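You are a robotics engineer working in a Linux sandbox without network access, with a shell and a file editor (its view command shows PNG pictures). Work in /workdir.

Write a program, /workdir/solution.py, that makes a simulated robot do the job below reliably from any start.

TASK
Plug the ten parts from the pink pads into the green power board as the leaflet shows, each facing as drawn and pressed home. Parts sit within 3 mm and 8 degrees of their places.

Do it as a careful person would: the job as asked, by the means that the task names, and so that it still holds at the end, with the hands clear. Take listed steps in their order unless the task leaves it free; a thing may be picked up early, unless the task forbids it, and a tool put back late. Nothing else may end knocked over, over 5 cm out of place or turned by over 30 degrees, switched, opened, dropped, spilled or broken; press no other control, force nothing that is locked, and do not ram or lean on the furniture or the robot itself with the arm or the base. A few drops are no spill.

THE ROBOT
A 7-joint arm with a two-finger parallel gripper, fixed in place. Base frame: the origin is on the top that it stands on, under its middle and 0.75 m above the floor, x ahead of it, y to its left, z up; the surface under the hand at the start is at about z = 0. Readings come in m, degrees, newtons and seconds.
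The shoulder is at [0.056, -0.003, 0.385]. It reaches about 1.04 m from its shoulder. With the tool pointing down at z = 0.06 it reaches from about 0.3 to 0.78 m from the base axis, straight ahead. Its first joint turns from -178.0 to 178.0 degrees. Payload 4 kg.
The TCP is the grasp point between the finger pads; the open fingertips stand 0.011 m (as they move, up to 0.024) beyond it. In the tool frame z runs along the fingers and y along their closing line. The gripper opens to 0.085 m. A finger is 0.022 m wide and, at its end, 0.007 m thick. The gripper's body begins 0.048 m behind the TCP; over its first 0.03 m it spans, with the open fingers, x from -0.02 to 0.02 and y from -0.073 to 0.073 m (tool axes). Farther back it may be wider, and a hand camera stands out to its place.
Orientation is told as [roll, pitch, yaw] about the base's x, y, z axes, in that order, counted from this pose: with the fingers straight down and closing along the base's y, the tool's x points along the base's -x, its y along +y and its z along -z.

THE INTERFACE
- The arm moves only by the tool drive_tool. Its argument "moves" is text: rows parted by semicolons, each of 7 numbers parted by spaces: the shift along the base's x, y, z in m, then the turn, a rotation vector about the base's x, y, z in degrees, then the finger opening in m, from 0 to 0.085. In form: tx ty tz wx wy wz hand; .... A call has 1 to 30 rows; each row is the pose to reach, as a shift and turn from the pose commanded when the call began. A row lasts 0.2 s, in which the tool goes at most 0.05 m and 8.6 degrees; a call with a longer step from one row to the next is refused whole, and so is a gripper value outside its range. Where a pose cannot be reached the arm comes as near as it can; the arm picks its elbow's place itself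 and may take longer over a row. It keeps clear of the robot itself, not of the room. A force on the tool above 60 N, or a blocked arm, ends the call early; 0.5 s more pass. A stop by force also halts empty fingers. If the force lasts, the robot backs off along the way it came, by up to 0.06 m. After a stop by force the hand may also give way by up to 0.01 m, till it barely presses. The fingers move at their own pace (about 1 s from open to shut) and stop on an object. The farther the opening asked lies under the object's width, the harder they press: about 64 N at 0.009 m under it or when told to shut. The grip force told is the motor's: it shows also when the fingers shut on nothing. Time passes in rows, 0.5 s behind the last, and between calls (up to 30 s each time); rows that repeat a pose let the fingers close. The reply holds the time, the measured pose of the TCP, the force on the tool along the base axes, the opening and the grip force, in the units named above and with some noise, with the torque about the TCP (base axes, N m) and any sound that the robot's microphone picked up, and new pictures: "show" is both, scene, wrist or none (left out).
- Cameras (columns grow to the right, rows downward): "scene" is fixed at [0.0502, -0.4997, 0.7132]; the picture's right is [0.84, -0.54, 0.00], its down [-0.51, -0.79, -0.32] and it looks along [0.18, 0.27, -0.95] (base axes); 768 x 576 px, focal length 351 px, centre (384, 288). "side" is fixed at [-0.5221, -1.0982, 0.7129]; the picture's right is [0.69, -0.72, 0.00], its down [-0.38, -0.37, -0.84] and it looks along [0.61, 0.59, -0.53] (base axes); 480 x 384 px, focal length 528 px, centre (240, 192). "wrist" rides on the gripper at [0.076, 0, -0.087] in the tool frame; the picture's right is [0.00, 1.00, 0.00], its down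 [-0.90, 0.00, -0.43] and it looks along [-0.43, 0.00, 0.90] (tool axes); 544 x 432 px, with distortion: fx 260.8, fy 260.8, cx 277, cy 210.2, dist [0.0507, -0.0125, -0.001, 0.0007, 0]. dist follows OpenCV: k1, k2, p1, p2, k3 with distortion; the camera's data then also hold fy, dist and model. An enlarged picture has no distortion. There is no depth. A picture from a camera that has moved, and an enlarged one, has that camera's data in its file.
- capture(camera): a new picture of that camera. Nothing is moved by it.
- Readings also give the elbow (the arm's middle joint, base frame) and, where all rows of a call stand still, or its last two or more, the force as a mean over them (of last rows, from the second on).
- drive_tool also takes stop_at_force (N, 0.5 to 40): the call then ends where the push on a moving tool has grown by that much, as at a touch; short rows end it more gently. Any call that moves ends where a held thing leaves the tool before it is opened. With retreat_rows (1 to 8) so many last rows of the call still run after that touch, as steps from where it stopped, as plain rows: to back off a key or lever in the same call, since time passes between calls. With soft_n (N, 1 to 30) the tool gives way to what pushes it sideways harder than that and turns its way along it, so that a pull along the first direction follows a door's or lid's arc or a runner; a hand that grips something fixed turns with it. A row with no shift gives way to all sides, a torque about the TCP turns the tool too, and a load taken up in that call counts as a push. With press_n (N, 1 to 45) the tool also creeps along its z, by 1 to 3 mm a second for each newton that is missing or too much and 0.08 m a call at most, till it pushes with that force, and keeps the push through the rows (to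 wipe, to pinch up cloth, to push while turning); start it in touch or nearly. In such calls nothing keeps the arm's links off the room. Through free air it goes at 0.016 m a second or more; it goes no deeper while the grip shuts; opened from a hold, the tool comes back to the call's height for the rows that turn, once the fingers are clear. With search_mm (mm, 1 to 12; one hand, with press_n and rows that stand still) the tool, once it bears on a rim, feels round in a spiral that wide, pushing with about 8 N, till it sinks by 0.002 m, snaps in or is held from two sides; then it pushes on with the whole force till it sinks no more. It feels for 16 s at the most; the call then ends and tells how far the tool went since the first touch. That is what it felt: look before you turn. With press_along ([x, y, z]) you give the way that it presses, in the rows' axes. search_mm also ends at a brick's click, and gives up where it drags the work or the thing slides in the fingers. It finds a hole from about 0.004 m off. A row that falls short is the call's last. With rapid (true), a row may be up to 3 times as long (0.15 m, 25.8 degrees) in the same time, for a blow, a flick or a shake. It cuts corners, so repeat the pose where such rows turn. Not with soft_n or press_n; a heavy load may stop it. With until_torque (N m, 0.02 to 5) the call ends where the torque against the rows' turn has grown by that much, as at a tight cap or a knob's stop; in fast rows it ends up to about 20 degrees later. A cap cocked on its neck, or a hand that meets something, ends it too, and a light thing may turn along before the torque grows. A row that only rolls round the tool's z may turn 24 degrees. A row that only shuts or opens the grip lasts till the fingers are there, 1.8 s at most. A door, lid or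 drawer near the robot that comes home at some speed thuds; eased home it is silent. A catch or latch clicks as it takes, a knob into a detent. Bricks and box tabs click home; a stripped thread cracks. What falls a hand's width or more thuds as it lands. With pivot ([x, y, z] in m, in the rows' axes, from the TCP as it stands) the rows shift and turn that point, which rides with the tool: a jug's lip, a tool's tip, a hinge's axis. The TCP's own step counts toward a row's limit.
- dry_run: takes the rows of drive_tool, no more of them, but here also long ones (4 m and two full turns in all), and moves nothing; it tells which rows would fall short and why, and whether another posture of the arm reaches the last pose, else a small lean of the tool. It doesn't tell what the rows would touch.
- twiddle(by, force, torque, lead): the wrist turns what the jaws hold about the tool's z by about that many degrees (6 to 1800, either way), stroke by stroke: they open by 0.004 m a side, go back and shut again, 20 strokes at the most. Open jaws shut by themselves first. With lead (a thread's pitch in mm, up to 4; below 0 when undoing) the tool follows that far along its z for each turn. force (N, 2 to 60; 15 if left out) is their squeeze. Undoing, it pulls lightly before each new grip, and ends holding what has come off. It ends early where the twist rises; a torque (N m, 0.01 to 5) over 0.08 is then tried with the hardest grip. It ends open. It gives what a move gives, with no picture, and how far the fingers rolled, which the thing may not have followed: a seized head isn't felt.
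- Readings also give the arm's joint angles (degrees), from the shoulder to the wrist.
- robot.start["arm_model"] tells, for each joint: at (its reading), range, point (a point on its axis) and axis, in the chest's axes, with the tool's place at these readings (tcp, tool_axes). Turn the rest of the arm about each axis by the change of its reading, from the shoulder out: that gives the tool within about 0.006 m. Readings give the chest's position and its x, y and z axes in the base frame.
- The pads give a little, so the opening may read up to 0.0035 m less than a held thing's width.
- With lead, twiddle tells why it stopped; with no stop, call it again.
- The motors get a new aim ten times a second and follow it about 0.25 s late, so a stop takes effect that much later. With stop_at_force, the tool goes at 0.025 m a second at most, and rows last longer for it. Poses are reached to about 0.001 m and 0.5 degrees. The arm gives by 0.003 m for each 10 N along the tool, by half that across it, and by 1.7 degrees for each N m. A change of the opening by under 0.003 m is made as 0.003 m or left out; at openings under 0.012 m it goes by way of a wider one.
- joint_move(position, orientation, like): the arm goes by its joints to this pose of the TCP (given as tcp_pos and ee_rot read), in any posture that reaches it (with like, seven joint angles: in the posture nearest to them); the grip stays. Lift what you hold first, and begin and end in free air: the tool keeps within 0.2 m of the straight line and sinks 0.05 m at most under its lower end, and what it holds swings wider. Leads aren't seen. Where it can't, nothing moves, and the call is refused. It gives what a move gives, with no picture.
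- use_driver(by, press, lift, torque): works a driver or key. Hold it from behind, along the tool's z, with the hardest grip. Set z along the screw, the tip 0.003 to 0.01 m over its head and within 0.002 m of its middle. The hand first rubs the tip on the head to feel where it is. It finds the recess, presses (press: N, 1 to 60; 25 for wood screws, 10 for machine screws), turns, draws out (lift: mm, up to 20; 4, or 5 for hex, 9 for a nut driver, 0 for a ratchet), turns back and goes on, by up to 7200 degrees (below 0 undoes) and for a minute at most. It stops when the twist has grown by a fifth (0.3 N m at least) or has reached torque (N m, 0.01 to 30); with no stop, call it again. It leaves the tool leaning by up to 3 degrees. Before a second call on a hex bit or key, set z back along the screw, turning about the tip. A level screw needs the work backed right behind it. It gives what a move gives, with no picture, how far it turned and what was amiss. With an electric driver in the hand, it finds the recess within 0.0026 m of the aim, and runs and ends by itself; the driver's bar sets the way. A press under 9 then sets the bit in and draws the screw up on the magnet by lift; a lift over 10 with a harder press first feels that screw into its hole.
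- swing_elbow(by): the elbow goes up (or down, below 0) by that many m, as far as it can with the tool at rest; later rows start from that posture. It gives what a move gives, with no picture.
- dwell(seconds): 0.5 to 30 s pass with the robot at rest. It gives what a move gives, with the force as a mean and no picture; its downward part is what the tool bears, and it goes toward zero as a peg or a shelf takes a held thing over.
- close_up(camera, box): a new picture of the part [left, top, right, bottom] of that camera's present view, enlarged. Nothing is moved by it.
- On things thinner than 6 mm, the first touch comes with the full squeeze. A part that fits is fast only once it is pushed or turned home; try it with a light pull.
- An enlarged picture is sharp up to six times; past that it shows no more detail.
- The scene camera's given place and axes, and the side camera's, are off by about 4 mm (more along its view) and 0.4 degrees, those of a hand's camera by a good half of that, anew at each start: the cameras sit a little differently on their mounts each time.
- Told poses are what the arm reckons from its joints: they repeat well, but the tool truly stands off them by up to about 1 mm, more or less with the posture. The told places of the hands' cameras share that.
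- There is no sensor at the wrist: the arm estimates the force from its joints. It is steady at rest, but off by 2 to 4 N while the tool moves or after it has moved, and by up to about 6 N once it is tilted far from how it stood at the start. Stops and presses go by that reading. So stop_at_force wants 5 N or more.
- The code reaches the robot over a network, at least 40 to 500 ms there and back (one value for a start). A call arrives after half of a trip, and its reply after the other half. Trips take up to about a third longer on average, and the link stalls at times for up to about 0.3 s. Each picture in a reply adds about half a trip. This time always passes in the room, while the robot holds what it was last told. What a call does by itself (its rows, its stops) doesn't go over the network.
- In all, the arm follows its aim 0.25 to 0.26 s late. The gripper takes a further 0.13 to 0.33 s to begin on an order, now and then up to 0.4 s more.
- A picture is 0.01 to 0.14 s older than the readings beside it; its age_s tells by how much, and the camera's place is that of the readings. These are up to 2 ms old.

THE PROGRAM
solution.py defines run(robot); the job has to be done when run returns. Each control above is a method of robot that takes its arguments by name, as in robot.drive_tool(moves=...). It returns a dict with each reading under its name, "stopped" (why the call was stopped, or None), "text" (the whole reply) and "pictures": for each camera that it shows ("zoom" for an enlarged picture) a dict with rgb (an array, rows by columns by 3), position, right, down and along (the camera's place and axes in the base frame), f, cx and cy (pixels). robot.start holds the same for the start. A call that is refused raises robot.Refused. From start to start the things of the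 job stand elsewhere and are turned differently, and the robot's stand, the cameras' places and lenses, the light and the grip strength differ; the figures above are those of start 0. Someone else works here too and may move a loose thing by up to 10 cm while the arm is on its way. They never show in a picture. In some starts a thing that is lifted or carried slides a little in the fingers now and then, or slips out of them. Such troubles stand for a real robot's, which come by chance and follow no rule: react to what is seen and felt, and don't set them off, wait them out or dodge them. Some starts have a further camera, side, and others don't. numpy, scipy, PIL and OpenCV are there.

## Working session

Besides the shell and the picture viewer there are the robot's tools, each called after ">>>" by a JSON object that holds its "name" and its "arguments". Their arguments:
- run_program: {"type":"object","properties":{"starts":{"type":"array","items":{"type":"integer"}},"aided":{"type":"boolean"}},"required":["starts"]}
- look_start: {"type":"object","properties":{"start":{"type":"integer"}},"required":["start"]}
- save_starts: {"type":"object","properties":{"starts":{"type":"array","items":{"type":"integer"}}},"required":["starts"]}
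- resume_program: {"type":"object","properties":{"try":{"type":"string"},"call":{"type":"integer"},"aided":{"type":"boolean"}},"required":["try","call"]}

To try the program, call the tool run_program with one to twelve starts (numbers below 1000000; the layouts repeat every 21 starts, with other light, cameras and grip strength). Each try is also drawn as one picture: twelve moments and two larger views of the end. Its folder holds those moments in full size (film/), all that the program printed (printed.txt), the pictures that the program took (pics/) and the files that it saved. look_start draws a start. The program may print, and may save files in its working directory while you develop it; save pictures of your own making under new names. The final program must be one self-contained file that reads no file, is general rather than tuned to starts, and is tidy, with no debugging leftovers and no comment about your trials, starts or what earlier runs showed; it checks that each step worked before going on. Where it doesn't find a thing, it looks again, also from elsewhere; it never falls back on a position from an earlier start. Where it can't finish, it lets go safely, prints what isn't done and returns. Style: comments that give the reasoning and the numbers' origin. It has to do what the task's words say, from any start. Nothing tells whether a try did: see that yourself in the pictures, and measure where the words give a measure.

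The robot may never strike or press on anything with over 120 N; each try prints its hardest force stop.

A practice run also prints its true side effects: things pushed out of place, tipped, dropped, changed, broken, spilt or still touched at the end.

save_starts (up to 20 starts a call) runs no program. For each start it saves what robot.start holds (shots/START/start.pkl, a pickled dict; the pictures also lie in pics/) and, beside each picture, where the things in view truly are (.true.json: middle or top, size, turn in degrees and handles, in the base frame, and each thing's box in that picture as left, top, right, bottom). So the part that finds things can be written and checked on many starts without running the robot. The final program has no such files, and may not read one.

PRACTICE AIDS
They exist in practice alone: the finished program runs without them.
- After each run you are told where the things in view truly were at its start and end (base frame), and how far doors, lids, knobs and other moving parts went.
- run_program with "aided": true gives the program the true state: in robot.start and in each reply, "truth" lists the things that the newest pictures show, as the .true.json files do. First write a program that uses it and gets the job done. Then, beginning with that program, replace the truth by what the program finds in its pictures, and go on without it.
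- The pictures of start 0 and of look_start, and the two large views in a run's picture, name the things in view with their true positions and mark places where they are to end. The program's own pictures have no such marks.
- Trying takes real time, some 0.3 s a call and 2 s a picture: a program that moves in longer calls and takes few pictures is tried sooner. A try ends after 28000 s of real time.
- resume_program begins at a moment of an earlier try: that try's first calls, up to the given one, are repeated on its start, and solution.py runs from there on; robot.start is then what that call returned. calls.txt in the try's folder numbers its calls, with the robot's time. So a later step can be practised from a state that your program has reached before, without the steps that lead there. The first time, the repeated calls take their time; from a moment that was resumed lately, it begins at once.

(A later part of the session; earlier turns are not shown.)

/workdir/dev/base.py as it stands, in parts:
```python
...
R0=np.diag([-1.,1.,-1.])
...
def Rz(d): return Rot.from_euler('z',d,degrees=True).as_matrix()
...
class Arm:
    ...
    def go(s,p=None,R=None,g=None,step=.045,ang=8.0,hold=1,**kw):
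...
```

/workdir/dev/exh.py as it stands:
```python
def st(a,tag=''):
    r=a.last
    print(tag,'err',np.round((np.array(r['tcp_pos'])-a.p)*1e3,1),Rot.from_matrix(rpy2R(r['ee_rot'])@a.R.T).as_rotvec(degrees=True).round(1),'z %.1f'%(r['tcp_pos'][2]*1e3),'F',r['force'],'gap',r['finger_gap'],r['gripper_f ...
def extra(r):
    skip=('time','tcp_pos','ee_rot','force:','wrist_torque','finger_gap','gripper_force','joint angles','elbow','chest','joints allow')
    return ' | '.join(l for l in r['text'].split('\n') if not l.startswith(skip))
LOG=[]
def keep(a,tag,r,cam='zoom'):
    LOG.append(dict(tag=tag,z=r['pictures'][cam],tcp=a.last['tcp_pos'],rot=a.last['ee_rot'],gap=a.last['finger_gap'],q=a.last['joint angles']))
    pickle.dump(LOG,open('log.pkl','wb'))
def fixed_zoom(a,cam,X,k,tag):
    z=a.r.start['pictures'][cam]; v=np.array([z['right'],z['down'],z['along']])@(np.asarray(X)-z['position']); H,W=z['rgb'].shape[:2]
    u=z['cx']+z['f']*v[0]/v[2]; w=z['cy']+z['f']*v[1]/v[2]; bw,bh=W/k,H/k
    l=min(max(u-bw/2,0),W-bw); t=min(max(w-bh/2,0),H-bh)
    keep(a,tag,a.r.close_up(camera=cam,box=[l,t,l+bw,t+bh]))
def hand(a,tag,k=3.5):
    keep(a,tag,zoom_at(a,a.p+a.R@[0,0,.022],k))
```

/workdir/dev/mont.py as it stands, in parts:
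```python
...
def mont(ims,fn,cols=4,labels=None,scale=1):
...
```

View /workdir/start0/pics/000_scene.png

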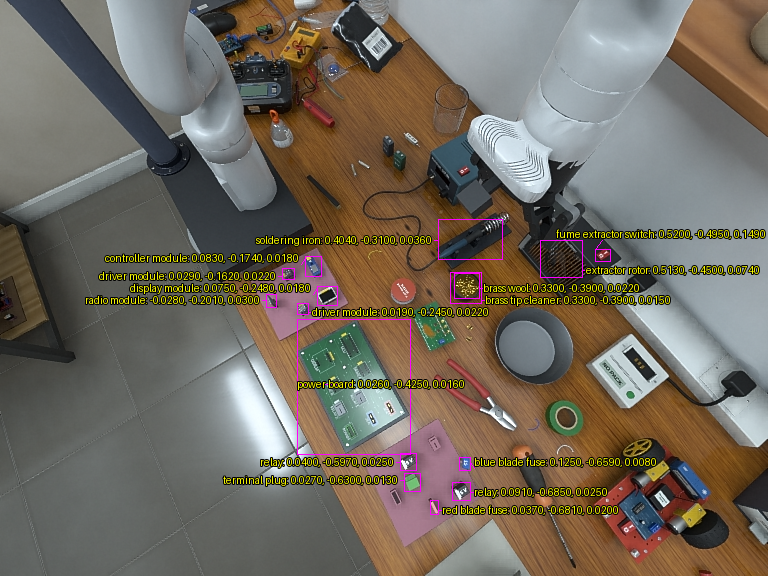

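View /workdir/start0/pics/000_side.png

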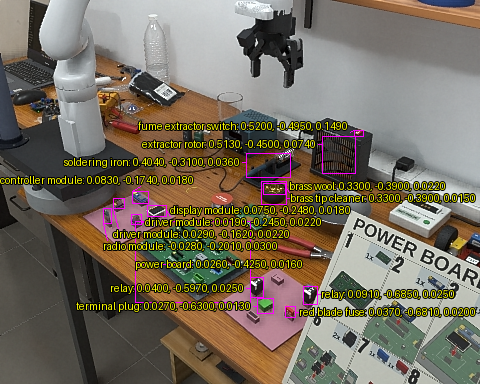

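```bash
cd /workdir; cat tab.py; python tab.py 0; ls pics shots/0 shots/0/pics runs/006_start0; cat dev/calb.py | head -60; python -c "
import pickle; s=pickle.load(open('shots/0/start.pkl','rb')); print(s.keys()); print(s['arm_model'])"
```

```text
import json,sys,glob,pickle
import numpy as np
for s in map(int,sys.argv[1:]):
    st=pickle.load(open(f'shots/{s}/start.pkl','rb'))
    print('== start',s,st['tcp_pos'],st['ee_rot'],list(st['pictures']), st['pictures']['scene']['position'], st['pictures']['scene']['f'])
    seen={}
    for c in ['scene','wrist','side']:
        try: t=json.load(open(f'shots/{s}/pics/000_{c}.true.json'))
        except: continue
        for x in t['things']:
            if 'size' in x: seen[(x['name'],tuple(x['centre']))]=x
    for k,x in seen.items():
        if any(w in k[0] for w in ['module','relay','fuse','plug','power','leaf','pad']):
            print('  %-20s'%x['name'],x['centre'],x['size'],x['yaw'],x['tilt'],x['foot_top_z'], [k for k in x if k not in ('name','centre','size','yaw','tilt','foot_top_z','box')])
== start 0 [0.3157, -0.3839, 0.3161] [0.0, 0.0, 0.0] ['scene', 'wrist', 'side'] [ 0.0502 -0.4997  0.7132] 351.3
  power board          [0.026, -0.425, 0.016] [0.216, 0.138, 0.031] -94.0 0 [0.0, 0.031] []
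  controller module    [0.083, -0.174, 0.018] [0.046, 0.018, 0.014] -93.0 0 [0.011, 0.025] []
  display module       [0.075, -0.248, 0.018] [0.034, 0.028, 0.014] -3.0 0 [0.011, 0.025] []
  driver module        [0.029, -0.162, 0.022] [0.02, 0.016, 0.021] -3.0 0 [0.011, 0.032] []
  driver module        [0.019, -0.245, 0.022] [0.02, 0.016, 0.021] -93.0 0 [0.011, 0.032] []
  radio module         [-0.028, -0.201, 0.03] [0.02, 0.005, 0.038] -93.0 2 [0.011, 0.05] []
  relay                [0.04, -0.597, 0.025] [0.022, 0.015, 0.032] -4.0 0 [0.009, 0.041] []
  relay                [0.091, -0.685, 0.025] [0.022, 0.015, 0.032] -4.0 0 [0.009, 0.041] []
  red blade fuse       [0.037, -0.681, 0.02] [0.019, 0.005, 0.019] -94.0 0 [0.011, 0.03] []
  blue blade fuse      [0.125, -0.659, 0.008] [0.019, 0.005, 0.019] 47.0 106 [0.0, 0.015] []
  terminal plug        [0.027, -0.63, 0.013] [0.021, 0.013, 0.022] -9.0 90 [0.006, 0.019] []
pics:
m1.png
m2.png

runs/006_start0:
calls.txt
film
film.png
log.pkl
pics
printed.txt
solution.py

shots/0:
pics
start.pkl

shots/0/pics:
000_scene.json
000_scene.png
000_scene.true.json
000_side.json
000_side.png
000_side.true.json
000_wrist.json
000_wrist.png
000_wrist.true.json
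exec(open('dev/lib.py').read())
L=pickle.load(open('runs/005_start0/log.pkl','rb'))
P=dict(lw=.45,pw=200,ph=124,hh=8,hw=3.4,he=1,rh=8,rw=23,rd=16,fh=8,fw=21,fd=6.5,th=8,tw=22.5,td=10,tt=1.5,s1x=-7,s1l=10.5,s1w=1.4,s2x=4,s2l=9.6,fsx=4.8,fsl=6,fsw=1.6,mrow=15.5,drow=13,d1=11.5,d2=-11.5,ry=0,ty=0,hs=1.3)
S=dict(mcu=(-62,30,48,23),da=(-8,32,26,21),db=(-8,-28,26,21),dis=(-62,-28,38,32),rad=(34,44,24,10),r1=(34,2,26,19),r2=(34,-40,26,19),f1=(78,42,26,12),f2=(78,4,26,12),pw=(78,-40,26,15))
P.update(lw=.6,hh=8.5,hw=3.25,he=.9,rh=9,rw=22.2,rd=15.1,fh=9,fw=20,fd=6.2,th=9,tw=22.7,td=9.7,tt=1.6,s1l=11,s1w=1.5,s2x=3.5,s2l=10,fsx=4.6,fsl=6.8,fsw=1.8,mrow=15.24,drow=12.7)
for k,v in S.items():
    for n,x in zip('xywh',v): P[k+'_'+n]=x
    P[k+'_dx']=0; P[k+'_dy']=0
def make(P):
    B=[box(span(0,P['pw']),span(0,P['ph']),(-1.6,0),'board')]
    for k in S:
        x,y,w,h=[P[k+'_'+n] for n in 'xywh']
        for s in (1,-1): B.append(box(span(x,w+s*P['lw']),span(y,h+s*P['lw']),(0,0),'white' if s>0 else 'board'))
        x+=P[k+'_dx']; y+=P[k+'_dy']
        def hdr(n,yy):
            B.append(box(span(x,n*2.54+P['he']),span(yy,P['hw']),(0,P['hh']),'black',.1))
        if k=='mcu': hdr(15,y+P['mrow']/2); hdr(15,y-P['mrow']/2)
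        if k in('da','db'): hdr(8,y+P['drow']/2); hdr(8,y-P['drow']/2)
        if k=='dis': hdr(7,y+P['d1']); hdr(4,y-P['d1'])
        if k=='rad': hdr(6,y)
        if k in('r1','r2'):
            z=(P['rh'],)*2
            B+=[box(span(x,P['rw']),span(y,P['rd']),(0,P['rh']),'grey',.5),box(span(x+P['s1x'],P['s1w']),span(y,P['s1l']),z,'black'),box(span(x+P['s2x'],P['s2l']),span(y,P['s1w']),z,'black')]
        if k in('f1','f2'):
            z=(P['fh'],)*2
            B+=[box(span(x,P['fw']),span(y,P['fd']),(0,P['fh']),'black',.3)]+[box(span(x+s*P['fsx'],P['fsl']),span(y,P['fsw']),z,'yellow') for s in(1,-1)]
        if k=='pw':
            for s in(1,-1):
                B+=[box(span(x,P['tw']-2*P['tt']),span(y+s*(P['td']-P['tt'])/2,P['tt']),(0,P['th']),'g',.1),box(span(x+s*(P['tw']-P['tt'])/2,P['tt']),span(y,P['td']),(0,P['th']),'g',.1)]
    return B
if 1:
    I=[i for i,l in enumerate(L) if l['tag'] in('board','half','sock')]
    V=[View(L[i]['z']) for i in I]
    T=pose(turn(EZ,-93.5),[26.3,-424,22.2]); Sh=Shape(make(P),2.)
    # per-station rigid fits
    st={}
    for i,v in zip(I,V): st.setdefault(tuple(L[i]['tcp']),[]).append(v)
    Ts={}
    for k,vs in st.items():
        Tk,q,H=fit(Sh,T,vs,(3,2,1.2,.6)); Ts[k]=Tk


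G=[dict(T=Ts[k],views=vs,sd=[.03]*3+[.0002]*3) for k,vs in st.items()]
free=[k for k in P if k not in('pw','ry','ty','hs','d2') and k[-3:] not in('_dx','_dy')]
P=calibrate(make,P,G,free,(1,.7,.5,.4,.4),pitch=2.)
for g in G: print(difference(g['T'],T)*[1,1,1,57.3,57.3,57.3])
pickle.dump((P,[(g['T'],g['views'][0].told) for g in G]),open('/tmp/bP.pkl','wb'))
Sh=Shape(make(P),1.)
ims=[]
for gi in (5,11):
    for v in G[gi]['views']: ims.append(draw(v,Sh,G[gi]['T']))
mont(ims,'pics/m1.png',2)
# hand-eye
def res(x):
    X=nudged(np.eye(4),x[:6]); B=nudged(T,x[6:]); r=[]
    for g in G:
        c=g['views'][0].told; r.append(difference(c@X@inv(c)@g['T'],B)/([.4]*3+[.002]*3))
    return np.r_[np.ravel(r),x[:6]/([2.5]*3+[.004]*3)]
o=least_squares(res,np.zeros(12)); print('mount',o.x[:6]*[1,1,1,57.3,57.3,57.3],'board',nudged(T,o.x[6:])[:3,3],o.x[9:]*57.3)
print(o.fun[:-6].reshape(-1,6)*([.4]*3+[.002*57.3]*3)); print(np.sqrt(np.diag(np.linalg.inv(o.jac.T@o.jac)))*([1,1,1,57.3,57.3,57.3]*2))
dict_keys(['stopped', 'text', 'time', 'tcp_pos', 'ee_rot', 'force', 'wrist_torque', 'finger_gap', 'gripper_force', 'joint angles', 'elbow', 'chest position', 'chest axes', 'pictures', 'arm_model'])
{'at': [-54.64, 25.24, 2.71, 91.15, -1.27, 63.69, -122.34], 'range': [[-175.0, 175.0], [-126.0, 126.0], [-175.0, 175.0], [2.0, 145.0], [-175.0, 175.0], [-117.0, 117.0], [-175.0, 175.0]], 'point': [[0.06, 0.0, -0.1283], [0.0556, -0.0031, 0.0], [0.1023, -0.08, 0.1903], [0.1596, -0.1496, 0.3805], [0.2649, -0.304, 0.2878], [0.3158, -0.3841, 0.2408], [0.3158, -0.3839, 0.0734]], 'axis': [[0.0, 0.0, 1.0], [0.8155, 0.5787, 0.0], [-0.2468, 0.3477, -0.9045], [0.8393, 0.5433, -0.0201], [-0.4794, 0.7571, 0.4439], [0.8448, 0.5351, -0.0003], [0.0007, -0.0005, 1.0]], 'slides': [False, False, False, False, False, False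, False], 'tcp': [0.3157, -0.3838, -0.0687], 'tool_axes': [[-1.0, -0.0002, 0.0007], [-0.0002, 1.0, 0.0005], [-0.0007, 0.0005, -1.0]]}
```

```bash
cd /workdir; cat dev/mont.py; cat dev/calp.py; cat dev/ex3.py; python - <<'E'
exec(open('dev/lib.py').read())
L=pickle.load(open('runs/005_start0/log.pkl','rb'))
print([(i,l['tag']) for i,l in enumerate(L) if i>33])
L6=pickle.load(open('runs/006_start0/log.pkl','rb'))
print([(i,l['tag']) for i,l in enumerate(L6)])
ims=[L6[i]['z']['rgb'] for i in (0,3,8,9,11,13,15,17,21)]
mont(ims,'pics/m1.png',3)
E
```

```text
import pickle,cv2,numpy as np
def mont(ims,fn,cols=4,labels=None,scale=1):
    ims=[cv2.resize(m,None,fx=scale,fy=scale,interpolation=cv2.INTER_AREA if scale<1 else cv2.INTER_CUBIC) if scale!=1 else m for m in ims]
    h=max(m.shape[0] for m in ims); w=max(m.shape[1] for m in ims); cols=min(cols,len(ims)); rows=(len(ims)+cols-1)//cols
    W=np.zeros((h*rows,w*cols,3),np.uint8)
    for i,m in enumerate(ims):
        m=np.ascontiguousarray(m).copy()
        cv2.putText(m,str(labels[i] if labels else i),(3,16),0,.55,(0,255,255),2)
        W[h*(i//cols):h*(i//cols)+m.shape[0],w*(i%cols):w*(i%cols)+m.shape[1]]=m
    cv2.imwrite(fn,W[...,::-1])
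exec(open('dev/lib.py').read()); exec(open('dev/parts0.py').read())
L=pickle.load(open('runs/005_start0/log.pkl','rb'))
X=nudged(np.eye(4),np.r_[.11,.89,-.31,np.radians([-.1,-.07,.2])])
four=lambda y:[turn(EZ,y+90*k) for k in range(4)]
two=lambda y:[turn(EZ,y+180*k) for k in range(2)]
J={'controller':[([34,39,44],(83,-174,18),two(-93))],'display':[([35,40,45],(75,-248,18),two(-3))],
'driver':[([36,41,46],(29,-162,22),two(-3)),([37,42,47],(19,-245,22),two(-93))],'radio':[([38,43,48],(-28,-201,30),two(-93))],
'relay':[([59,64,69,74,79],(45,-591,25),two(-5)),([60,65,70,75,80],(95,-680,25),two(-5))],
'fuse':[([61,66,71,76,81],(41,-675,20),two(-95)[:1]),([62,67,72,77,82],(130,-655,7),[turn(EZ,45+a)@turn(EX,106) for a in(0,180)])],
'plug':[([63,68,73,78,83],(32,-624,13),[turn(EZ,-10+a)@turn(EX,90) for a in(0,90,180,270)])]}
ims=[];GG={}
for k,jobs in J.items():
    S=Shape(MK[k](PP[k])); G=[]
    for I,c,Rs in jobs:
        V=[View(L[i]['z'],X) for i in I]; q,T=search(S,V,np.array(c)+[0,0,1],Rs); print(k,round(q,2),T[:3,3],heading(T[:3,0]))
        G.append(dict(T=T,views=V,I=I))
    free=[p for p in PP[k] if not(k=='relay' and p[0]=='b') and p not in('sh','y0')]
    P=calibrate(MK[k],PP[k],G,free,(3,2.5,2,1.5,1,.7,.5)); S=Shape(MK[k](P)); PP[k]=P
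    GG[k]=[(g['I'],g['T'],g['d']) for g in G]
    g=G[-1]
    for v,d in list(zip(g['views'],g['d']))[:3]:
        T=nudged(g['T'],d); ims.append(crop(draw(v,S,T),v,T,S,165))
pickle.dump((PP,GG),open('/tmp/pp.pkl','wb'))
mont(ims,'pics/m1.png',6)
def run(robot):
    a=Arm(robot); K=Kin(robot.start)
    R=Rz(-93.5+90)@R0
    jmove(a,K,np.array([.02,-.425,.16]),R); st(a,'jm')
    for d in ([.0003,0,0],[.0003,0,0],[.0003,0,0],[0,0,0],[0,0,0],[0,.001,0],[0,-.0003,0],[0,0,.0005],[0,0,-.005],[0,0,-.005],[0,0,-.005],[0,0,-.03]):
        a.go(a.p+d,hold=0); st(a,str(d))
    for g in (.085,.05,.02,.008,0):
        a.go(g=g,hold=0); st(a,'g%g'%g)
        keep(a,'fing',robot.close_up(camera='wrist',box=[100,150,454,431]))
        if g in(.085,.02):
            fixed_zoom(a,'side',a.p+[0,0,.09],3,'side'); fixed_zoom(a,'scene',a.p+[0,0,.09],3,'scene')
    hand(a,'closed',6)
    # touch bench
    a.go([-.04,-.54,.11]); a.go([-.04,-.54,.030]); st(a,'above')
    for i in range(9):
        a.go(a.p+[0,0,-.001],hold=2); st(a,'touch')
    a.go(a.p+[0,0,.14],g=.05); st(a)
    # display: grip across x (34), vertical with small tilt
    B=np.array([.02683,-.424,.023]); RB=Rz(-93.6)
    for name,P,yaw,gy,w,zt,tilt,sock,sh in [('display',[.07574,-.2478,.0183],-2.9,0,.034,.001,6,(-.062,-.028),.0085),('driver',[.01986,-.24469,.0181],-93.07,0,.0204,.001,6,(-.008,.032),.0085)]:
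        Rp=Rz(yaw)
        # tool y along part x or y, whichever is tangential
        Rg=Rz(yaw+(90 if name=='display' else 180))@R0
        if name=='driver': w=.0157
        Rg=Rax(Rg[:,1]*np.sign(Rg[0,1]),tilt)@Rg
        tip=np.array(P)+[0,0,zt]; p=tip-Rg[:,2]*.024
        if jmove(a,K,p+[0,0,.07],Rg) is None: continue
        a.go(g=w+.012); a.go(p+[0,0,.03]); st(a,'pre'); a.go(p,step=.01); st(a,'at'); hand(a,name+' open')
        a.go(g=w-.005,hold=0); st(a,'shut'); hand(a,name+' shut')
        for i in range(3): a.go(a.p+[0,0,.003],hold=2); st(a,'lift')
        a.go(a.p+[0,0,.08]); st(a,'up'); hand(a,name+' up',3); hand(a,name+' up',5)
        Rs=RB@Rp.T@Rg; ps=B+RB@[sock[0],sock[1],sh]+RB@Rp.T@(p-P)
        jmove(a,K,ps+[0,0,.06],Rs); fixed_zoom(a,'side',a.p,6,'side')
        a.go(ps+[0,0,.010],step=.02); st(a,'over'); hand(a,name+' over',3); fixed_zoom(a,'side',a.p-[0,0,.02],6,'side')
        for i in range(26):
            a.go(a.p-[0,0,.001],hold=2); st(a,'in %d'%(9-i))
            if abs(a.last['force'][2])>42: break
        hand(a,name+' in',3); fixed_zoom(a,'side',ps-[0,0,.02],6,'side')
        a.go(ps,hold=2); st(a,'relax')
        for i in range(2): a.go(a.p+[0,0,.001],hold=2); st(a,'pull')
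        a.go(ps,hold=2)
        a.go(g=w+.012,hold=0); a.go(a.p+[0,0,.08]); hand(a,name+' after',2)
[(34, 'controller module'), (35, 'display module'), (36, 'driver module'), (37, 'driver module'), (38, 'radio module'), (39, 'controller module'), (40, 'display module'), (41, 'driver module'), (42, 'driver module'), (43, 'radio module'), (44, 'controller module'), (45, 'display module'), (46, 'driver module'), (47, 'driver module'), (48, 'radio module'), (49, 'relay'), (50, 'relay'), (51, 'red blade fuse'), (52, 'blue blade fuse'), (53, 'terminal plug'), (54, 'relay'), (55, 'relay'), (56, 'red blade fuse'), (57, 'blue blade fuse'), (58, 'terminal plug'), (59, 'relay'), (60, 'relay'), (61, 'red blade fuse'), (62, 'blue blade fuse'), (63, 'terminal plug'), (64, 'relay'), (65, 'relay'), (66, 'red blade fuse'), (67, 'blue blade fuse'), (68, 'terminal plug'), (69, 'relay'), (70, 'relay'), (71, 'red blade fuse'), (72, 'blue blade fuse'), (73, 'terminal plug'), (74, 'relay'), (75, 'relay'), (76, 'red blade fuse'), (77, 'blue blade fuse'), (78, 'terminal plug'), (79, 'relay'), (80, 'relay'), (81, 'red blade fuse'), (82, 'blue blade fuse'), (83, 'terminal plug')]
[(0, 'fing'), (1, 'side'), (2, 'scene'), (3, 'fing'), (4, 'fing'), (5, 'side'), (6, 'scene'), (7, 'fing'), (8, 'fing'), (9, 'closed'), (10, 'display open'), (11, 'display shut'), (12, 'display up'), (13, 'display up'), (14, 'side'), (15, 'display over'), (16, 'side'), (17, 'display in'), (18, 'side'), (19, 'display after'), (20, 'driver open'), (21, 'driver shut'), (22, 'driver up'), (23, 'driver up'), (24, 'side'), (25, 'driver over'), (26, 'side'), (27, 'driver in'), (28, 'side'), (29, 'driver after')]
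```

View /workdir/pics/m1.png

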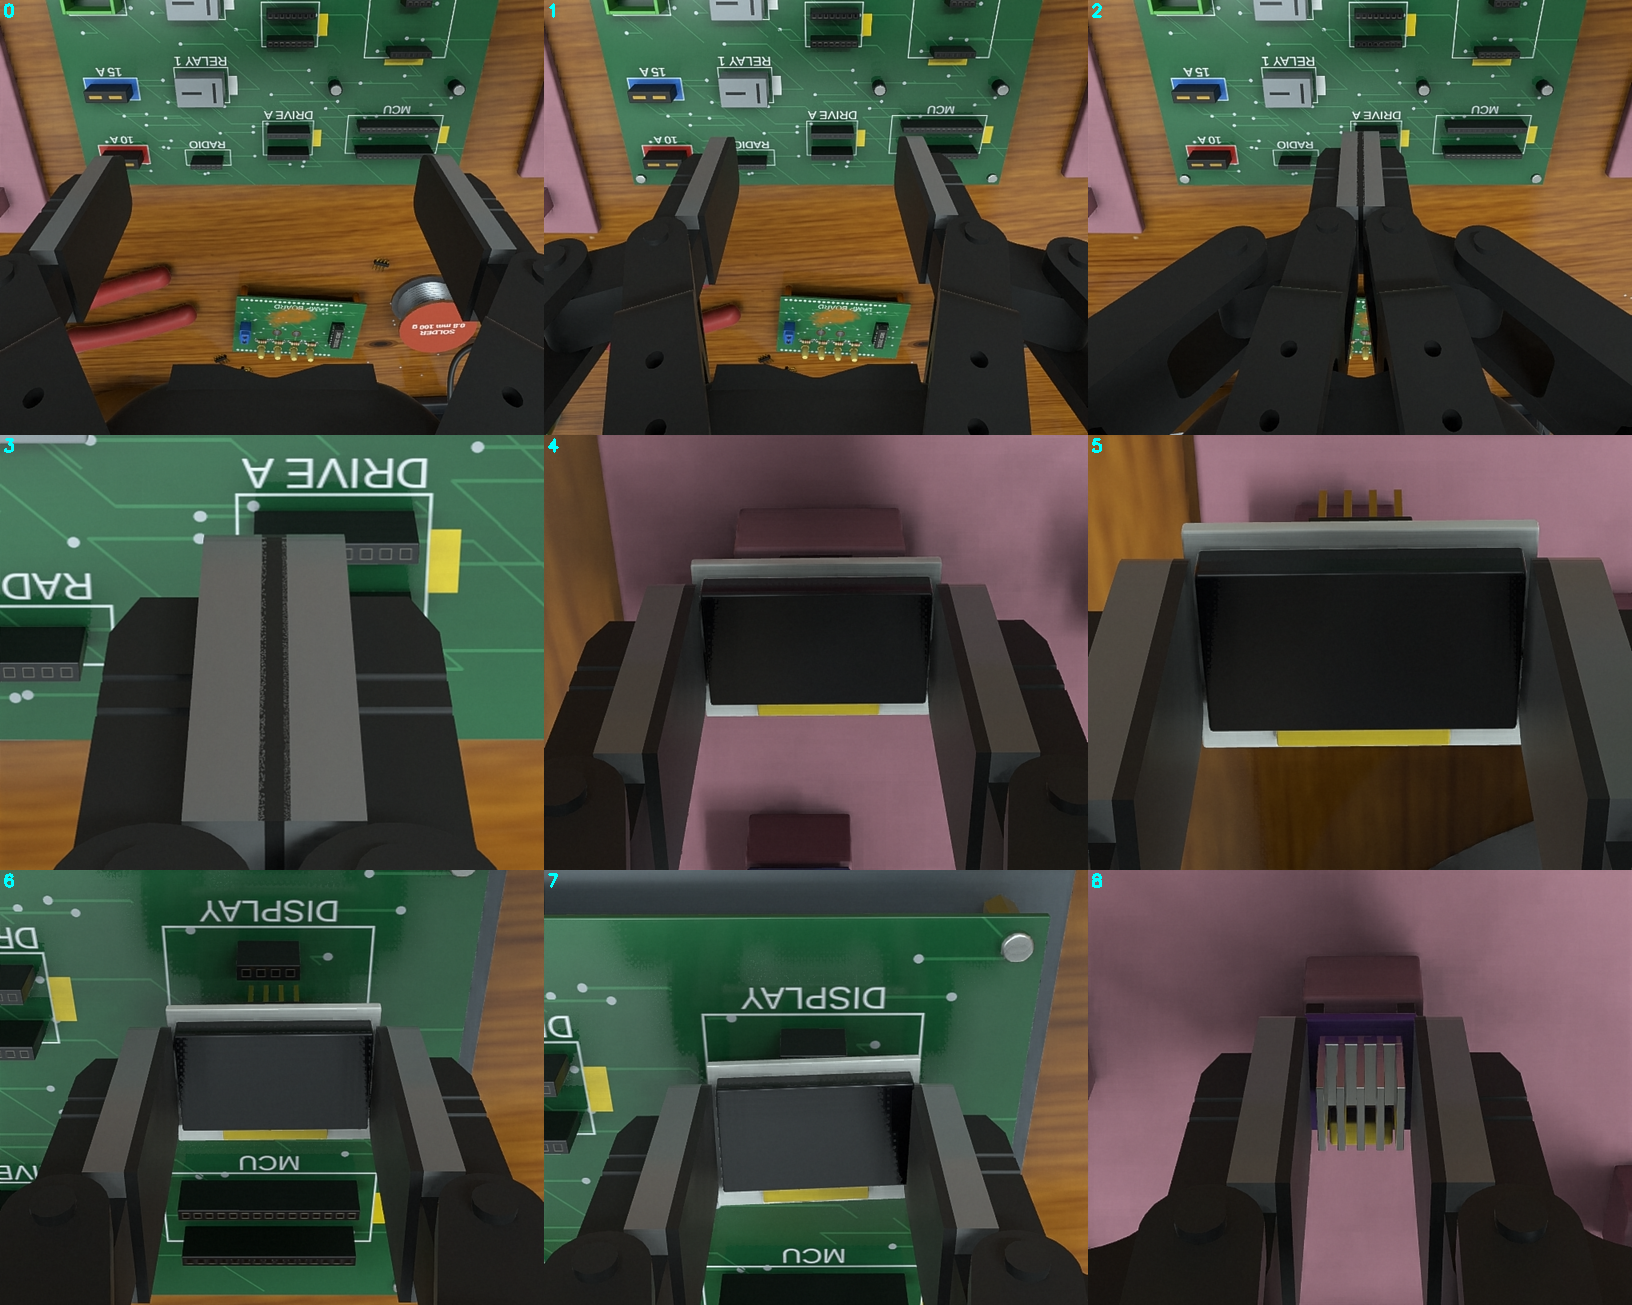

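```bash
cd /workdir; sed -n 45,100p runs/006_start0/calls.txt | cut -c1-150; grep -n -A32 "^over" runs/006_start0/printed.txt | head -36 | cut -c1-170
```

```text
45 44.3 s close_up
46 45.8 s drive_tool
47 45.9 s close_up
48 47.2 s drive_tool
49 48.5 s drive_tool
50 49.7 s drive_tool
51 50.9 s drive_tool
52 51.1 s close_up
53 51.2 s close_up
54 54.2 s joint_move
55 54.3 s close_up
56 55.8 s drive_tool
57 55.9 s close_up
58 56.1 s close_up
59 57.4 s drive_tool
60 58.6 s drive_tool
61 59.9 s drive_tool
62 61.1 s drive_tool
63 62.3 s drive_tool
64 63.5 s drive_tool
65 64.8 s drive_tool
66 66.0 s drive_tool
67 67.2 s drive_tool
68 68.5 s drive_tool
69 69.7 s drive_tool
70 70.9 s drive_tool
71 72.1 s drive_tool
72 73.4 s drive_tool
73 74.6 s drive_tool
74 75.8 s drive_tool
75 77.0 s drive_tool
76 78.2 s drive_tool
77 79.5 s drive_tool
78 80.7 s drive_tool
79 81.9 s drive_tool
80 83.2 s drive_tool
81 84.4 s drive_tool
82 85.6 s drive_tool
83 86.8 s drive_tool
84 88.1 s drive_tool
85 88.2 s close_up
86 88.4 s close_up
87 89.7 s drive_tool
88 90.9 s drive_tool
89 92.1 s drive_tool
90 93.4 s drive_tool
91 95.2 s drive_tool
92 96.5 s drive_tool
93 96.6 s close_up
94 100.7 s joint_move
95 102.2 s drive_tool
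96 103.2 s drive_tool
97 104.6 s drive_tool
98 104.8 s close_up
99 106.3 s drive_tool
100 106.4 s close_up
40:over err [-0.4  0.2 -0.6] [-0.  -0.2  0.2] z 65.8 F [-0.9, 1.1, -0.6] gap 0.0339 24.5 t 55.8  
41-in 9 err [-0.3  0.2 -0.6] [-0.  -0.1  0.3] z 64.8 F [0.8, 0.5, -0.4] gap 0.0339 24.2 t 57.4  mean force: [0.32, 0.52, -0.61]
42-in 8 err [-0.3  0.2 -0.6] [-0.  -0.1  0.3] z 63.8 F [-0.8, 1.3, -1.5] gap 0.0339 23.9 t 58.6  mean force: [-0.84, 0.94, -1.4]
43-in 7 err [-1.   0.   0.2] [-0.1  0.   0.2] z 63.6 F [-1.7, 0.6, 2.7] gap 0.0339 24.3 t 59.9  mean force: [-1.46, 0.27, 1.04]
44-in 6 err [-0.9  0.   1.1] [-0.1  0.   0.2] z 63.5 F [-2.4, 0.0, 2.5] gap 0.0339 24.3 t 61.1  mean force: [-2.28, 0.1, 2.5]
45-in 5 err [-0.8  0.   1.6] [-0.1  0.1  0.2] z 63.0 F [-3.3, 0.2, 4.6] gap 0.0339 24.4 t 62.3  mean force: [-3.41, 0.27, 4.62]
46-in 4 err [-0.8 -0.2  2.2] [-0.1  0.1  0.2] z 62.6 F [-3.4, 0.8, 5.3] gap 0.0339 24.0 t 63.5  mean force: [-3.18, 0.94, 5.27]
47-in 3 err [-0.9 -0.2  2.9] [-0.1  0.1  0.2] z 62.3 F [-4.6, 0.7, 6.7] gap 0.0339 24.3 t 64.8  mean force: [-4.54, 0.63, 6.74]
48-in 2 err [-0.9 -0.3  3.6] [-0.1  0.1  0.2] z 62.0 F [-3.0, 1.5, 9.0] gap 0.0339 24.3 t 66.0  mean force: [-3.12, 1.6, 9.17]
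49-in 1 err [-0.9 -0.3  4.5] [-0.1  0.1  0.2] z 61.9 F [-3.1, 1.9, 10.0] gap 0.0339 24.2 t 67.2  mean force: [-3.14, 1.83, 9.95]
50-in 0 err [-1.5 -0.2  4.7] [-0.1  0.2  0.2] z 61.1 F [-3.4, 3.7, 12.1] gap 0.0327 18.3 t 68.5  mean force: [-3.56, 3.56, 11.8]
51-in -1 err [-1.5 -0.3  5.4] [-0.1  0.2  0.2] z 60.8 F [-2.5, 3.7, 14.0] gap 0.0327 18.6 t 69.7  mean force: [-2.61, 3.69, 13.92]
52-in -2 err [-1.5 -0.3  6.4] [-0.1  0.1  0.2] z 60.8 F [-2.6, 3.8, 14.5] gap 0.0327 18.1 t 70.9  mean force: [-2.65, 3.87, 14.58]
53-in -3 err [-1.5 -0.4  7.2] [-0.1  0.1  0.2] z 60.6 F [-2.2, 3.5, 18.2] gap 0.0327 18.8 t 72.1  mean force: [-2.21, 3.42, 18.11]
54-in -4 err [-1.3 -0.5  8.1] [-0.1  0.1  0.2] z 60.5 F [-2.8, 3.7, 20.4] gap 0.0327 19.0 t 73.4  mean force: [-2.78, 3.68, 20.33]
55-in -5 err [-1.3 -0.6  8.9] [-0.1  0.1  0.2] z 60.3 F [-2.8, 4.3, 23.0] gap 0.0327 18.9 t 74.6  mean force: [-2.74, 4.32, 22.94]
56-in -6 err [-1.4 -0.7  9.7] [-0.1  0.1  0.2] z 60.1 F [-2.9, 4.7, 25.4] gap 0.0327 17.9 t 75.8  mean force: [-2.78, 4.76, 25.28]
57-in -7 err [-1.4 -0.7  8.9] [-0.1  0.   0.2] z 58.3 F [-3.8, 4.8, 23.0] gap 0.0327 18.5 t 77.0  mean force: [-3.71, 4.79, 23.28]
58-in -8 err [-1.4 -0.7  9.9] [-0.1  0.   0.2] z 58.3 F [-3.7, 4.8, 23.0] gap 0.0327 17.9 t 78.2  mean force: [-3.76, 4.83, 23.07]
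59-in -9 err [-1.4 -0.7 10.6] [-0.1  0.   0.2] z 58.0 F [-4.3, 4.7, 27.3] gap 0.0327 18.0 t 79.5  mean force: [-4.33, 4.78, 27.26]
60-in -10 err [-1.3 -0.7 11.5] [-0.1  0.2  0.1] z 57.9 F [-4.5, 4.2, 27.9] gap 0.0327 18.4 t 80.7  mean force: [-4.56, 4.53, 28.87]
61-in -11 err [-1.3 -0.8 12.5] [-0.1  0.2  0.1] z 57.9 F [-4.4, 4.5, 30.3] gap 0.0327 18.3 t 81.9  mean force: [-4.42, 4.65, 30.35]
62-in -12 err [-1.3 -0.8 13.4] [-0.1  0.2  0.1] z 57.8 F [-4.3, 5.1, 32.7] gap 0.0327 18.5 t 83.2  mean force: [-4.33, 5.06, 32.75]
63-in -13 err [-1.3 -0.8 14.4] [ 0.   0.2 -0. ] z 57.8 F [-4.3, 5.4, 35.2] gap 0.0327 18.8 t 84.4  mean force: [-4.25, 5.48, 35.2]
64-in -14 err [-1.3 -0.8 15.4] [ 0.   0.2 -0. ] z 57.8 F [-4.1, 5.9, 37.7] gap 0.0327 18.2 t 85.6  mean force: [-4.17, 5.9, 37.61]
65-in -15 err [-1.3 -0.9 16.1] [ 0.   0.3 -0. ] z 57.5 F [-4.0, 6.3, 40.0] gap 0.0327 18.1 t 86.8  mean force: [-4.07, 6.32, 40.02]
66-in -16 err [-1.3 -1.  17. ] [ 0.   0.3 -0. ] z 57.4 F [-3.7, 6.8, 43.5] gap 0.0327 17.9 t 88.1  mean force: [-3.97, 6.78, 42.47]
67-relax err [-1.2 -0.9  1.1] [-0.1  0.4 -0. ] z 57.5 F [-3.7, -2.5, 3.2] gap 0.0327 18.2 t 89.7  mean force: [-3.43, -2.5, 3.62]
68-pull err [-1.2 -0.9  0.2] [-0.1  0.4  0.1] z 57.6 F [-4.5, -1.1, 1.0] gap 0.0327 18.1 t 90.9  mean force: [-4.51, -1.14, 1.0]
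69-pull err [-1.2 -0.8 -0.8] [-0.1  0.4  0.1] z 57.6 F [-4.6, -1.5, -1.5] gap 0.0327 17.7 t 92.1  mean force: [-4.62, -1.46, -1.2]
70-jm [-99.  34.   0. 137.   2.  14.   3.] [-100.   34.   -1.  137.    4.   14.    2.] [-0.   0.2  0.1] [ 0.19 -0.11 -0.04] 100.7 None
71-pre err [-0.2  0.2 -0.2] [ 0.3 -0.1 -0. ] z 72.8 F [-0.7, -0.9, 0.2] gap 0.0276 0.1 t 103.2  
72-at err [-0.1 -0.3 -0.3] [ 0.2 -0.1 -0. ] z 42.7 F [0.8, 0.9, 0.5] gap 0.0276 0.1 t 104.6  
--
79:over err [-37.  142.6  11.6] [-0.   0.   0.5] z 78.0 F [-1.1, 1.3, 0.1] gap 0.0105 0.0 t 114.8  
80-in 9 err [-37.  142.6  12.2] [-0.1  0.   0.5] z 77.6 F [0.2, -0.4, 0.5] gap 0.0105 0.1 t 116.4  mean force: [0.21, -0.28, 0.47]
```

```bash
cd /workdir; cat > dev/ex4.py <<'E'
def run(robot):
    a=Arm(robot)
    B=np.array([.02683,-.424,.023]); RB=Rz(-93.6)
    c=B+RB@[-.062,-.028,0]
    print(robot.start['text'][:300])
    R=Rz(-3.6)@R0
    a.go(g=0,hold=0); a.go(c+[0,0,.05],R); st(a,'over')
    hand(a,'over',4); fixed_zoom(a,'side',c+[0,0,.012],6,'side')
    a.go(c+[0,0,.044]); 
    for i in range(32):
        a.go(a.p-[0,0,.001],hold=2); st(a,'in %d'%i)
        if abs(a.last['force'][2])>54: break
    fixed_zoom(a,'side',c+[0,0,.012],6,'side')
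    a.go(c+[0,0,.1]); hand(a,'after',4); fixed_zoom(a,'side',c+[0,0,.012],6,'side')
E
cat dev/base.py dev/kin.py dev/exh.py dev/ex4.py > solution.py
```

```text
(no output)
```

>>> {"name": "resume_program", "arguments": {"try": "006_start0", "call": 93, "aided": true}}

```text
start 0: the program crashed; ended at 100 s after 3 calls; force stops 0; side effects: none; picture: runs/007_start0/film.png
truly, at the start (base frame, m): power board middle [0.026, -0.425, 0.016], turned -94.0 degrees; controller module middle [0.083, -0.174, 0.018], turned -93.0 degrees; display module middle [0.075, -0.248, 0.018], turned -3.0 degrees; driver module middle [0.029, -0.162, 0.022], turned -3.0 degrees; driver module middle [0.019, -0.245, 0.022], turned -93.0 degrees; radio module middle [-0.028, -0.201, 0.03], turned -93.0 degrees; relay middle [0.04, -0.597, 0.025], turned -4.0 degrees; relay middle [0.091, -0.685, 0.025], turned -4.0 degrees; red blade fuse middle [0.037, -0.681, 0.02], turned -94.0 degrees; blue blade fuse middle [0.125, -0.659, 0.008], turned 47.0 degrees; terminal plug middle [0.027, -0.63, 0.013], turned -9.0 degrees; fume extractor switch middle [0.52, -0.495, 0.149], turned to -10.0 degrees (shut -10.0, open 10.0); brass wool middle [0.33, -0.39, 0.022], slid to -0.0 (shut 0.0, open 0.012); soldering iron middle [0.404, -0.31, 0.036], turned 0.0 degrees; brass tip cleaner middle [0.33, -0.39, 0.015], turned -90.0 degrees; extractor rotor middle [0.513, -0.45, 0.074], turned to 0.0 degrees (shut 0.0, open 360.0)
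truly, at the end (base frame, m): power board middle [0.026, -0.425, 0.016], turned -94.0 degrees; controller module middle [0.083, -0.174, 0.018], turned -93.0 degrees; display module middle [0.001, -0.361, 0.033], turned -93.0 degrees; driver module middle [0.029, -0.162, 0.022], turned -3.0 degrees; driver module middle [0.019, -0.245, 0.022], turned -93.0 degrees; radio module middle [-0.028, -0.201, 0.03], turned -93.0 degrees; relay middle [0.04, -0.597, 0.025], turned -4.0 degrees; relay middle [0.091, -0.685, 0.025], turned -4.0 degrees; red blade fuse middle [0.037, -0.681, 0.02], turned -94.0 degrees; blue blade fuse middle [0.125, -0.659, 0.008], turned 47.0 degrees; terminal plug middle [0.027, -0.63, 0.013], turned -9.0 degrees; module pad middle [0.029, -0.204, 0.011], turned -93.0 degrees; solder reel middle [0.215, -0.325, 0.011], turned -90.0 degrees; lamp circuit board middle [0.225, -0.42, 0.011], turned -99.0 degrees; relay pad middle [0.044, -0.64, 0.009], turned -94.0 degrees; pliers middle [0.208, -0.583, 0.008], turned -73.0 degrees
truly, parts that move: fume extractor switch turns from -10 (shut) to 10 (open) degrees: -10 at the start, -10 to -10 on the way, -10 at the end; brass wool slides from 0 (shut) to 12 (open) mm: -0 at the start, -0 to -0 on the way, -0 at the end; extractor rotor turns from 0 (shut) to 360 (open) degrees: 0 at the start, 0 to 0 on the way, 0 at the end
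2.03 times; it has an f, cx and cy of its own
over err [ 0.1 -0.  -0.6] [-0.1 -0.2  0.1] z 72.4 F [0.1, 0.9, 0.5] gap 0.0 51.3 t 99.5  
Traceback (most recent call last):
  File "solution.py", line 131, in run
    hand(a,'over',4); fixed_zoom(a,'side',c+[0,0,.012],6,'side')
                      ~~~~~~~~~~^^^^^^^^^^^^^^^^^^^^^^^^^^^^^^^^
  File "solution.py", line 118, in fixed_zoom
    z=a.r.start['pictures'][cam]; v=np.array([z['right'],z['down'],z['along']])@(np.asarray(X)-z['position']); H,W=z['rgb'].shape[:2]
      ~~~~~~~~~~~~~~~~~~~~~^^^^^
KeyError: 'side'
```

```bash
cd /workdir; sed -i "s/    print(robot.start\['text'\]\[:300\])/    robot.start['pictures']['side']=robot.capture(camera='side')['pictures']['side']/" dev/ex4.py; cat dev/base.py dev/kin.py dev/exh.py dev/ex4.py > solution.py
```

```text
(no output)
```

>>> {"name": "resume_program", "arguments": {"try": "006_start0", "call": 93}}

```text
start 0: the program ran to its end; ended at 136 s after 37 calls; force stops 0; side effects: none; picture: runs/008_start0/film.png
truly, at the start (base frame, m): power board middle [0.026, -0.425, 0.016], turned -94.0 degrees; controller module middle [0.083, -0.174, 0.018], turned -93.0 degrees; display module middle [0.075, -0.248, 0.018], turned -3.0 degrees; driver module middle [0.029, -0.162, 0.022], turned -3.0 degrees; driver module middle [0.019, -0.245, 0.022], turned -93.0 degrees; radio module middle [-0.028, -0.201, 0.03], turned -93.0 degrees; relay middle [0.04, -0.597, 0.025], turned -4.0 degrees; relay middle [0.091, -0.685, 0.025], turned -4.0 degrees; red blade fuse middle [0.037, -0.681, 0.02], turned -94.0 degrees; blue blade fuse middle [0.125, -0.659, 0.008], turned 47.0 degrees; terminal plug middle [0.027, -0.63, 0.013], turned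 -9.0 degrees; fume extractor switch middle [0.52, -0.495, 0.149], turned to -10.0 degrees (shut -10.0, open 10.0); brass wool middle [0.33, -0.39, 0.022], slid to -0.0 (shut 0.0, open 0.012); soldering iron middle [0.404, -0.31, 0.036], turned 0.0 degrees; brass tip cleaner middle [0.33, -0.39, 0.015], turned -90.0 degrees; extractor rotor middle [0.513, -0.45, 0.074], turned to 0.0 degrees (shut 0.0, open 360.0)
truly, at the end (base frame, m): power board middle [0.026, -0.425, 0.016], turned -94.0 degrees; controller module middle [0.083, -0.174, 0.018], turned -93.0 degrees; display module middle [0.002, -0.361, 0.032], turned -93.0 degrees; driver module middle [0.029, -0.162, 0.022], turned -3.0 degrees; driver module middle [0.019, -0.245, 0.022], turned -93.0 degrees; radio module middle [-0.028, -0.201, 0.03], turned -93.0 degrees; relay middle [0.04, -0.597, 0.025], turned -4.0 degrees; relay middle [0.091, -0.685, 0.025], turned -4.0 degrees; red blade fuse middle [0.037, -0.681, 0.02], turned -94.0 degrees; blue blade fuse middle [0.125, -0.659, 0.008], turned 47.0 degrees; terminal plug middle [0.027, -0.63, 0.013], turned -9.0 degrees; module pad middle [0.029, -0.204, 0.011], turned -93.0 degrees; solder reel middle [0.215, -0.325, 0.011], turned -90.0 degrees; lamp circuit board middle [0.225, -0.42, 0.011], turned -99.0 degrees; red wire offcut middle [0.206, -0.178, 0.001]; relay pad middle [0.044, -0.64, 0.009], turned -94.0 degrees
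truly, parts that move: fume extractor switch turns from -10 (shut) to 10 (open) degrees: -10 at the start, -10 to -10 on the way, -10 at the end; brass wool slides from 0 (shut) to 12 (open) mm: -0 at the start, -0 to -0 on the way, -0 at the end; extractor rotor turns from 0 (shut) to 360 (open) degrees: 0 at the start, 0 to 0 on the way, 0 at the end
 4.06, 10.48]
in 7 err [ 0.7 -1.   3.9] [-0.3 -0.2  0.1] z 62.9 F [2.0, 3.3, 9.4] gap 0.0 53.6 t 110.9  mean force: [2.14, 3.4, 9.99] | heard: snap
in 8 err [ 0.7 -1.1  4.8] [-0.3 -0.2  0.1] z 62.8 F [1.9, 4.0, 12.5] gap 0.0 53.6 t 112.1  mean force: [1.8, 3.93, 12.59]
in 9 err [ 0.7 -1.1  5.8] [-0.3 -0.2  0.1] z 62.8 F [2.0, 4.3, 15.1] gap 0.0 53.9 t 113.3  mean force: [1.95, 4.41, 15.0]
in 10 err [ 0.8 -1.1  6.4] [-0.3 -0.1  0.1] z 62.4 F [1.8, 4.4, 17.5] gap 0.0 53.7 t 114.5  mean force: [1.82, 4.48, 17.52]
in 11 err [ 0.8 -1.   7.4] [-0.3 -0.1  0.1] z 62.4 F [1.8, 4.6, 18.4] gap 0.0 54.2 t 115.8  mean force: [1.8, 4.6, 18.35]
in 12 err [ 0.8 -1.   8.4] [-0.3 -0.1  0.1] z 62.4 F [1.8, 5.0, 20.7] gap 0.0 54.5 t 117.0  mean force: [1.88, 5.08, 20.73]
in 13 err [ 0.9 -0.9  9.3] [-0.3 -0.1  0.1] z 62.3 F [1.9, 5.6, 23.4] gap 0.0 53.7 t 118.2  mean force: [1.9, 5.55, 23.27]
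in 14 err [ 0.9 -0.9 10.3] [-0.4 -0.1  0.1] z 62.3 F [1.9, 6.0, 25.8] gap 0.0 54.0 t 119.5  mean force: [1.91, 6.02, 25.75]
in 15 err [ 0.9 -0.9 11.3] [-0.4 -0.1 -0. ] z 62.3 F [2.0, 6.6, 28.2] gap 0.0 53.8 t 120.7  mean force: [1.93, 6.5, 28.22]
in 16 err [ 0.9 -0.9 12.3] [-0.4 -0.1 -0. ] z 62.3 F [1.9, 7.0, 30.6] gap 0.0 53.6 t 122.0  mean force: [1.97, 6.99, 30.68]
in 17 err [ 0.9 -0.9 13.3] [-0.4 -0.1 -0. ] z 62.3 F [2.0, 7.4, 33.1] gap 0.0 53.6 t 123.2  mean force: [1.99, 7.42, 33.13]
in 18 err [ 0.9 -0.9 14.3] [-0.4  0.   0. ] z 62.3 F [2.0, 7.9, 35.6] gap 0.0 54.1 t 124.5  mean force: [2.02, 7.86, 35.57]
in 19 err [ 0.9 -0.9 15.3] [-0.4  0.   0. ] z 62.3 F [2.1, 8.4, 38.0] gap 0.0 53.6 t 125.8  mean force: [2.06, 8.33, 38.01]
in 20 err [ 0.9 -0.9 16.2] [-0.4  0.   0. ] z 62.2 F [2.0, 8.8, 40.5] gap 0.0 54.1 t 127.0  mean force: [2.06, 8.81, 40.52]
in 21 err [ 0.9 -0.9 17.2] [-0.4  0.   0. ] z 62.2 F [2.1, 9.3, 42.8] gap 0.0 53.8 t 128.2  mean force: [2.09, 9.28, 42.89]
in 22 err [ 0.9 -0.9 18.2] [-0.4  0.   0. ] z 62.2 F [2.1, 9.8, 45.4] gap 0.0 54.0 t 129.5  mean force: [2.08, 9.79, 45.41]
in 23 err [ 0.9 -0.9 19.2] [-0.4  0.   0. ] z 62.2 F [2.1, 10.3, 47.8] gap 0.0 53.7 t 130.7  mean force: [2.1, 10.25, 47.82]
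in 24 err [ 0.9 -1.  20.2] [-0.5  0.  -0. ] z 62.2 F [2.1, 10.7, 50.3] gap 0.0 53.9 t 131.9  mean force: [2.1, 10.73, 50.26]
in 25 err [ 0.9 -1.  21.2] [-0.5  0.  -0. ] z 62.2 F [2.1, 11.2, 52.7] gap 0.0 54.7 t 133.2  mean force: [2.1, 11.19, 52.75]
in 26 err [ 0.9 -1.  22.2] [-0.5  0.  -0.1] z 62.2 F [2.0, 11.6, 55.2] gap 0.0 53.9 t 134.4  mean force: [2.1, 11.64, 55.17]
```

```bash
cd /workdir; head -10 runs/008_start0/printed.txt | cut -c1-170; python - <<'E'
exec(open('dev/lib.py').read())
L=pickle.load(open('runs/008_start0/log.pkl','rb'))
mont([l['z']['rgb'] for l in L],'pics/m1.png',3)
E
```

```text
over err [-0.3 -0.5 -0. ] [-0.2  0.   0. ] z 73.0 F [0.0, 2.3, 0.8] gap 0.0 50.7 t 99.5  
in 0 err [ 0.  -0.1 -0.1] [-0.2 -0.1 -0. ] z 65.9 F [1.0, 1.6, -0.8] gap 0.0 51.3 t 102.3  mean force: [1.03, 1.56, -0.79]
in 1 err [ 0.1 -0.  -0.2] [-0.2 -0.1 -0. ] z 64.8 F [0.3, -0.2, 0.2] gap 0.0 51.8 t 103.5  mean force: [0.35, -0.18, 0.12]
in 2 err [ 0.1 -0.3  0.4] [-0.3 -0.1 -0. ] z 64.4 F [-0.1, 0.1, 0.9] gap 0.0 51.0 t 104.7  mean force: [-0.06, 0.27, 0.91]
in 3 err [ 0.1 -0.3  1.3] [-0.2 -0.1 -0. ] z 64.3 F [-0.1, 0.4, 2.2] gap 0.0 51.0 t 106.0  mean force: [-0.11, 0.47, 2.28]
in 4 err [ 0.  -0.8  2.2] [-0.3 -0.1 -0. ] z 64.2 F [0.3, 0.7, 5.0] gap 0.0 53.0 t 107.2  mean force: [0.28, 0.75, 5.01]
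in 5 err [ 0.  -0.9  3.1] [-0.2 -0.1 -0. ] z 64.1 F [0.2, 1.7, 8.0] gap 0.0 53.6 t 108.4  mean force: [0.21, 1.73, 7.91]
in 6 err [ 0.3 -0.9  3.7] [-0.2 -0.2 -0. ] z 63.7 F [0.8, 4.0, 10.5] gap 0.0 54.1 t 109.7  mean force: [0.81, 4.06, 10.48]
in 7 err [ 0.7 -1.   3.9] [-0.3 -0.2  0.1] z 62.9 F [2.0, 3.3, 9.4] gap 0.0 53.6 t 110.9  mean force: [2.14, 3.4, 9.99] | heard: snap
in 8 err [ 0.7 -1.1  4.8] [-0.3 -0.2  0.1] z 62.8 F [1.9, 4.0, 12.5] gap 0.0 53.6 t 112.1  mean force: [1.8, 3.93, 12.59]
```

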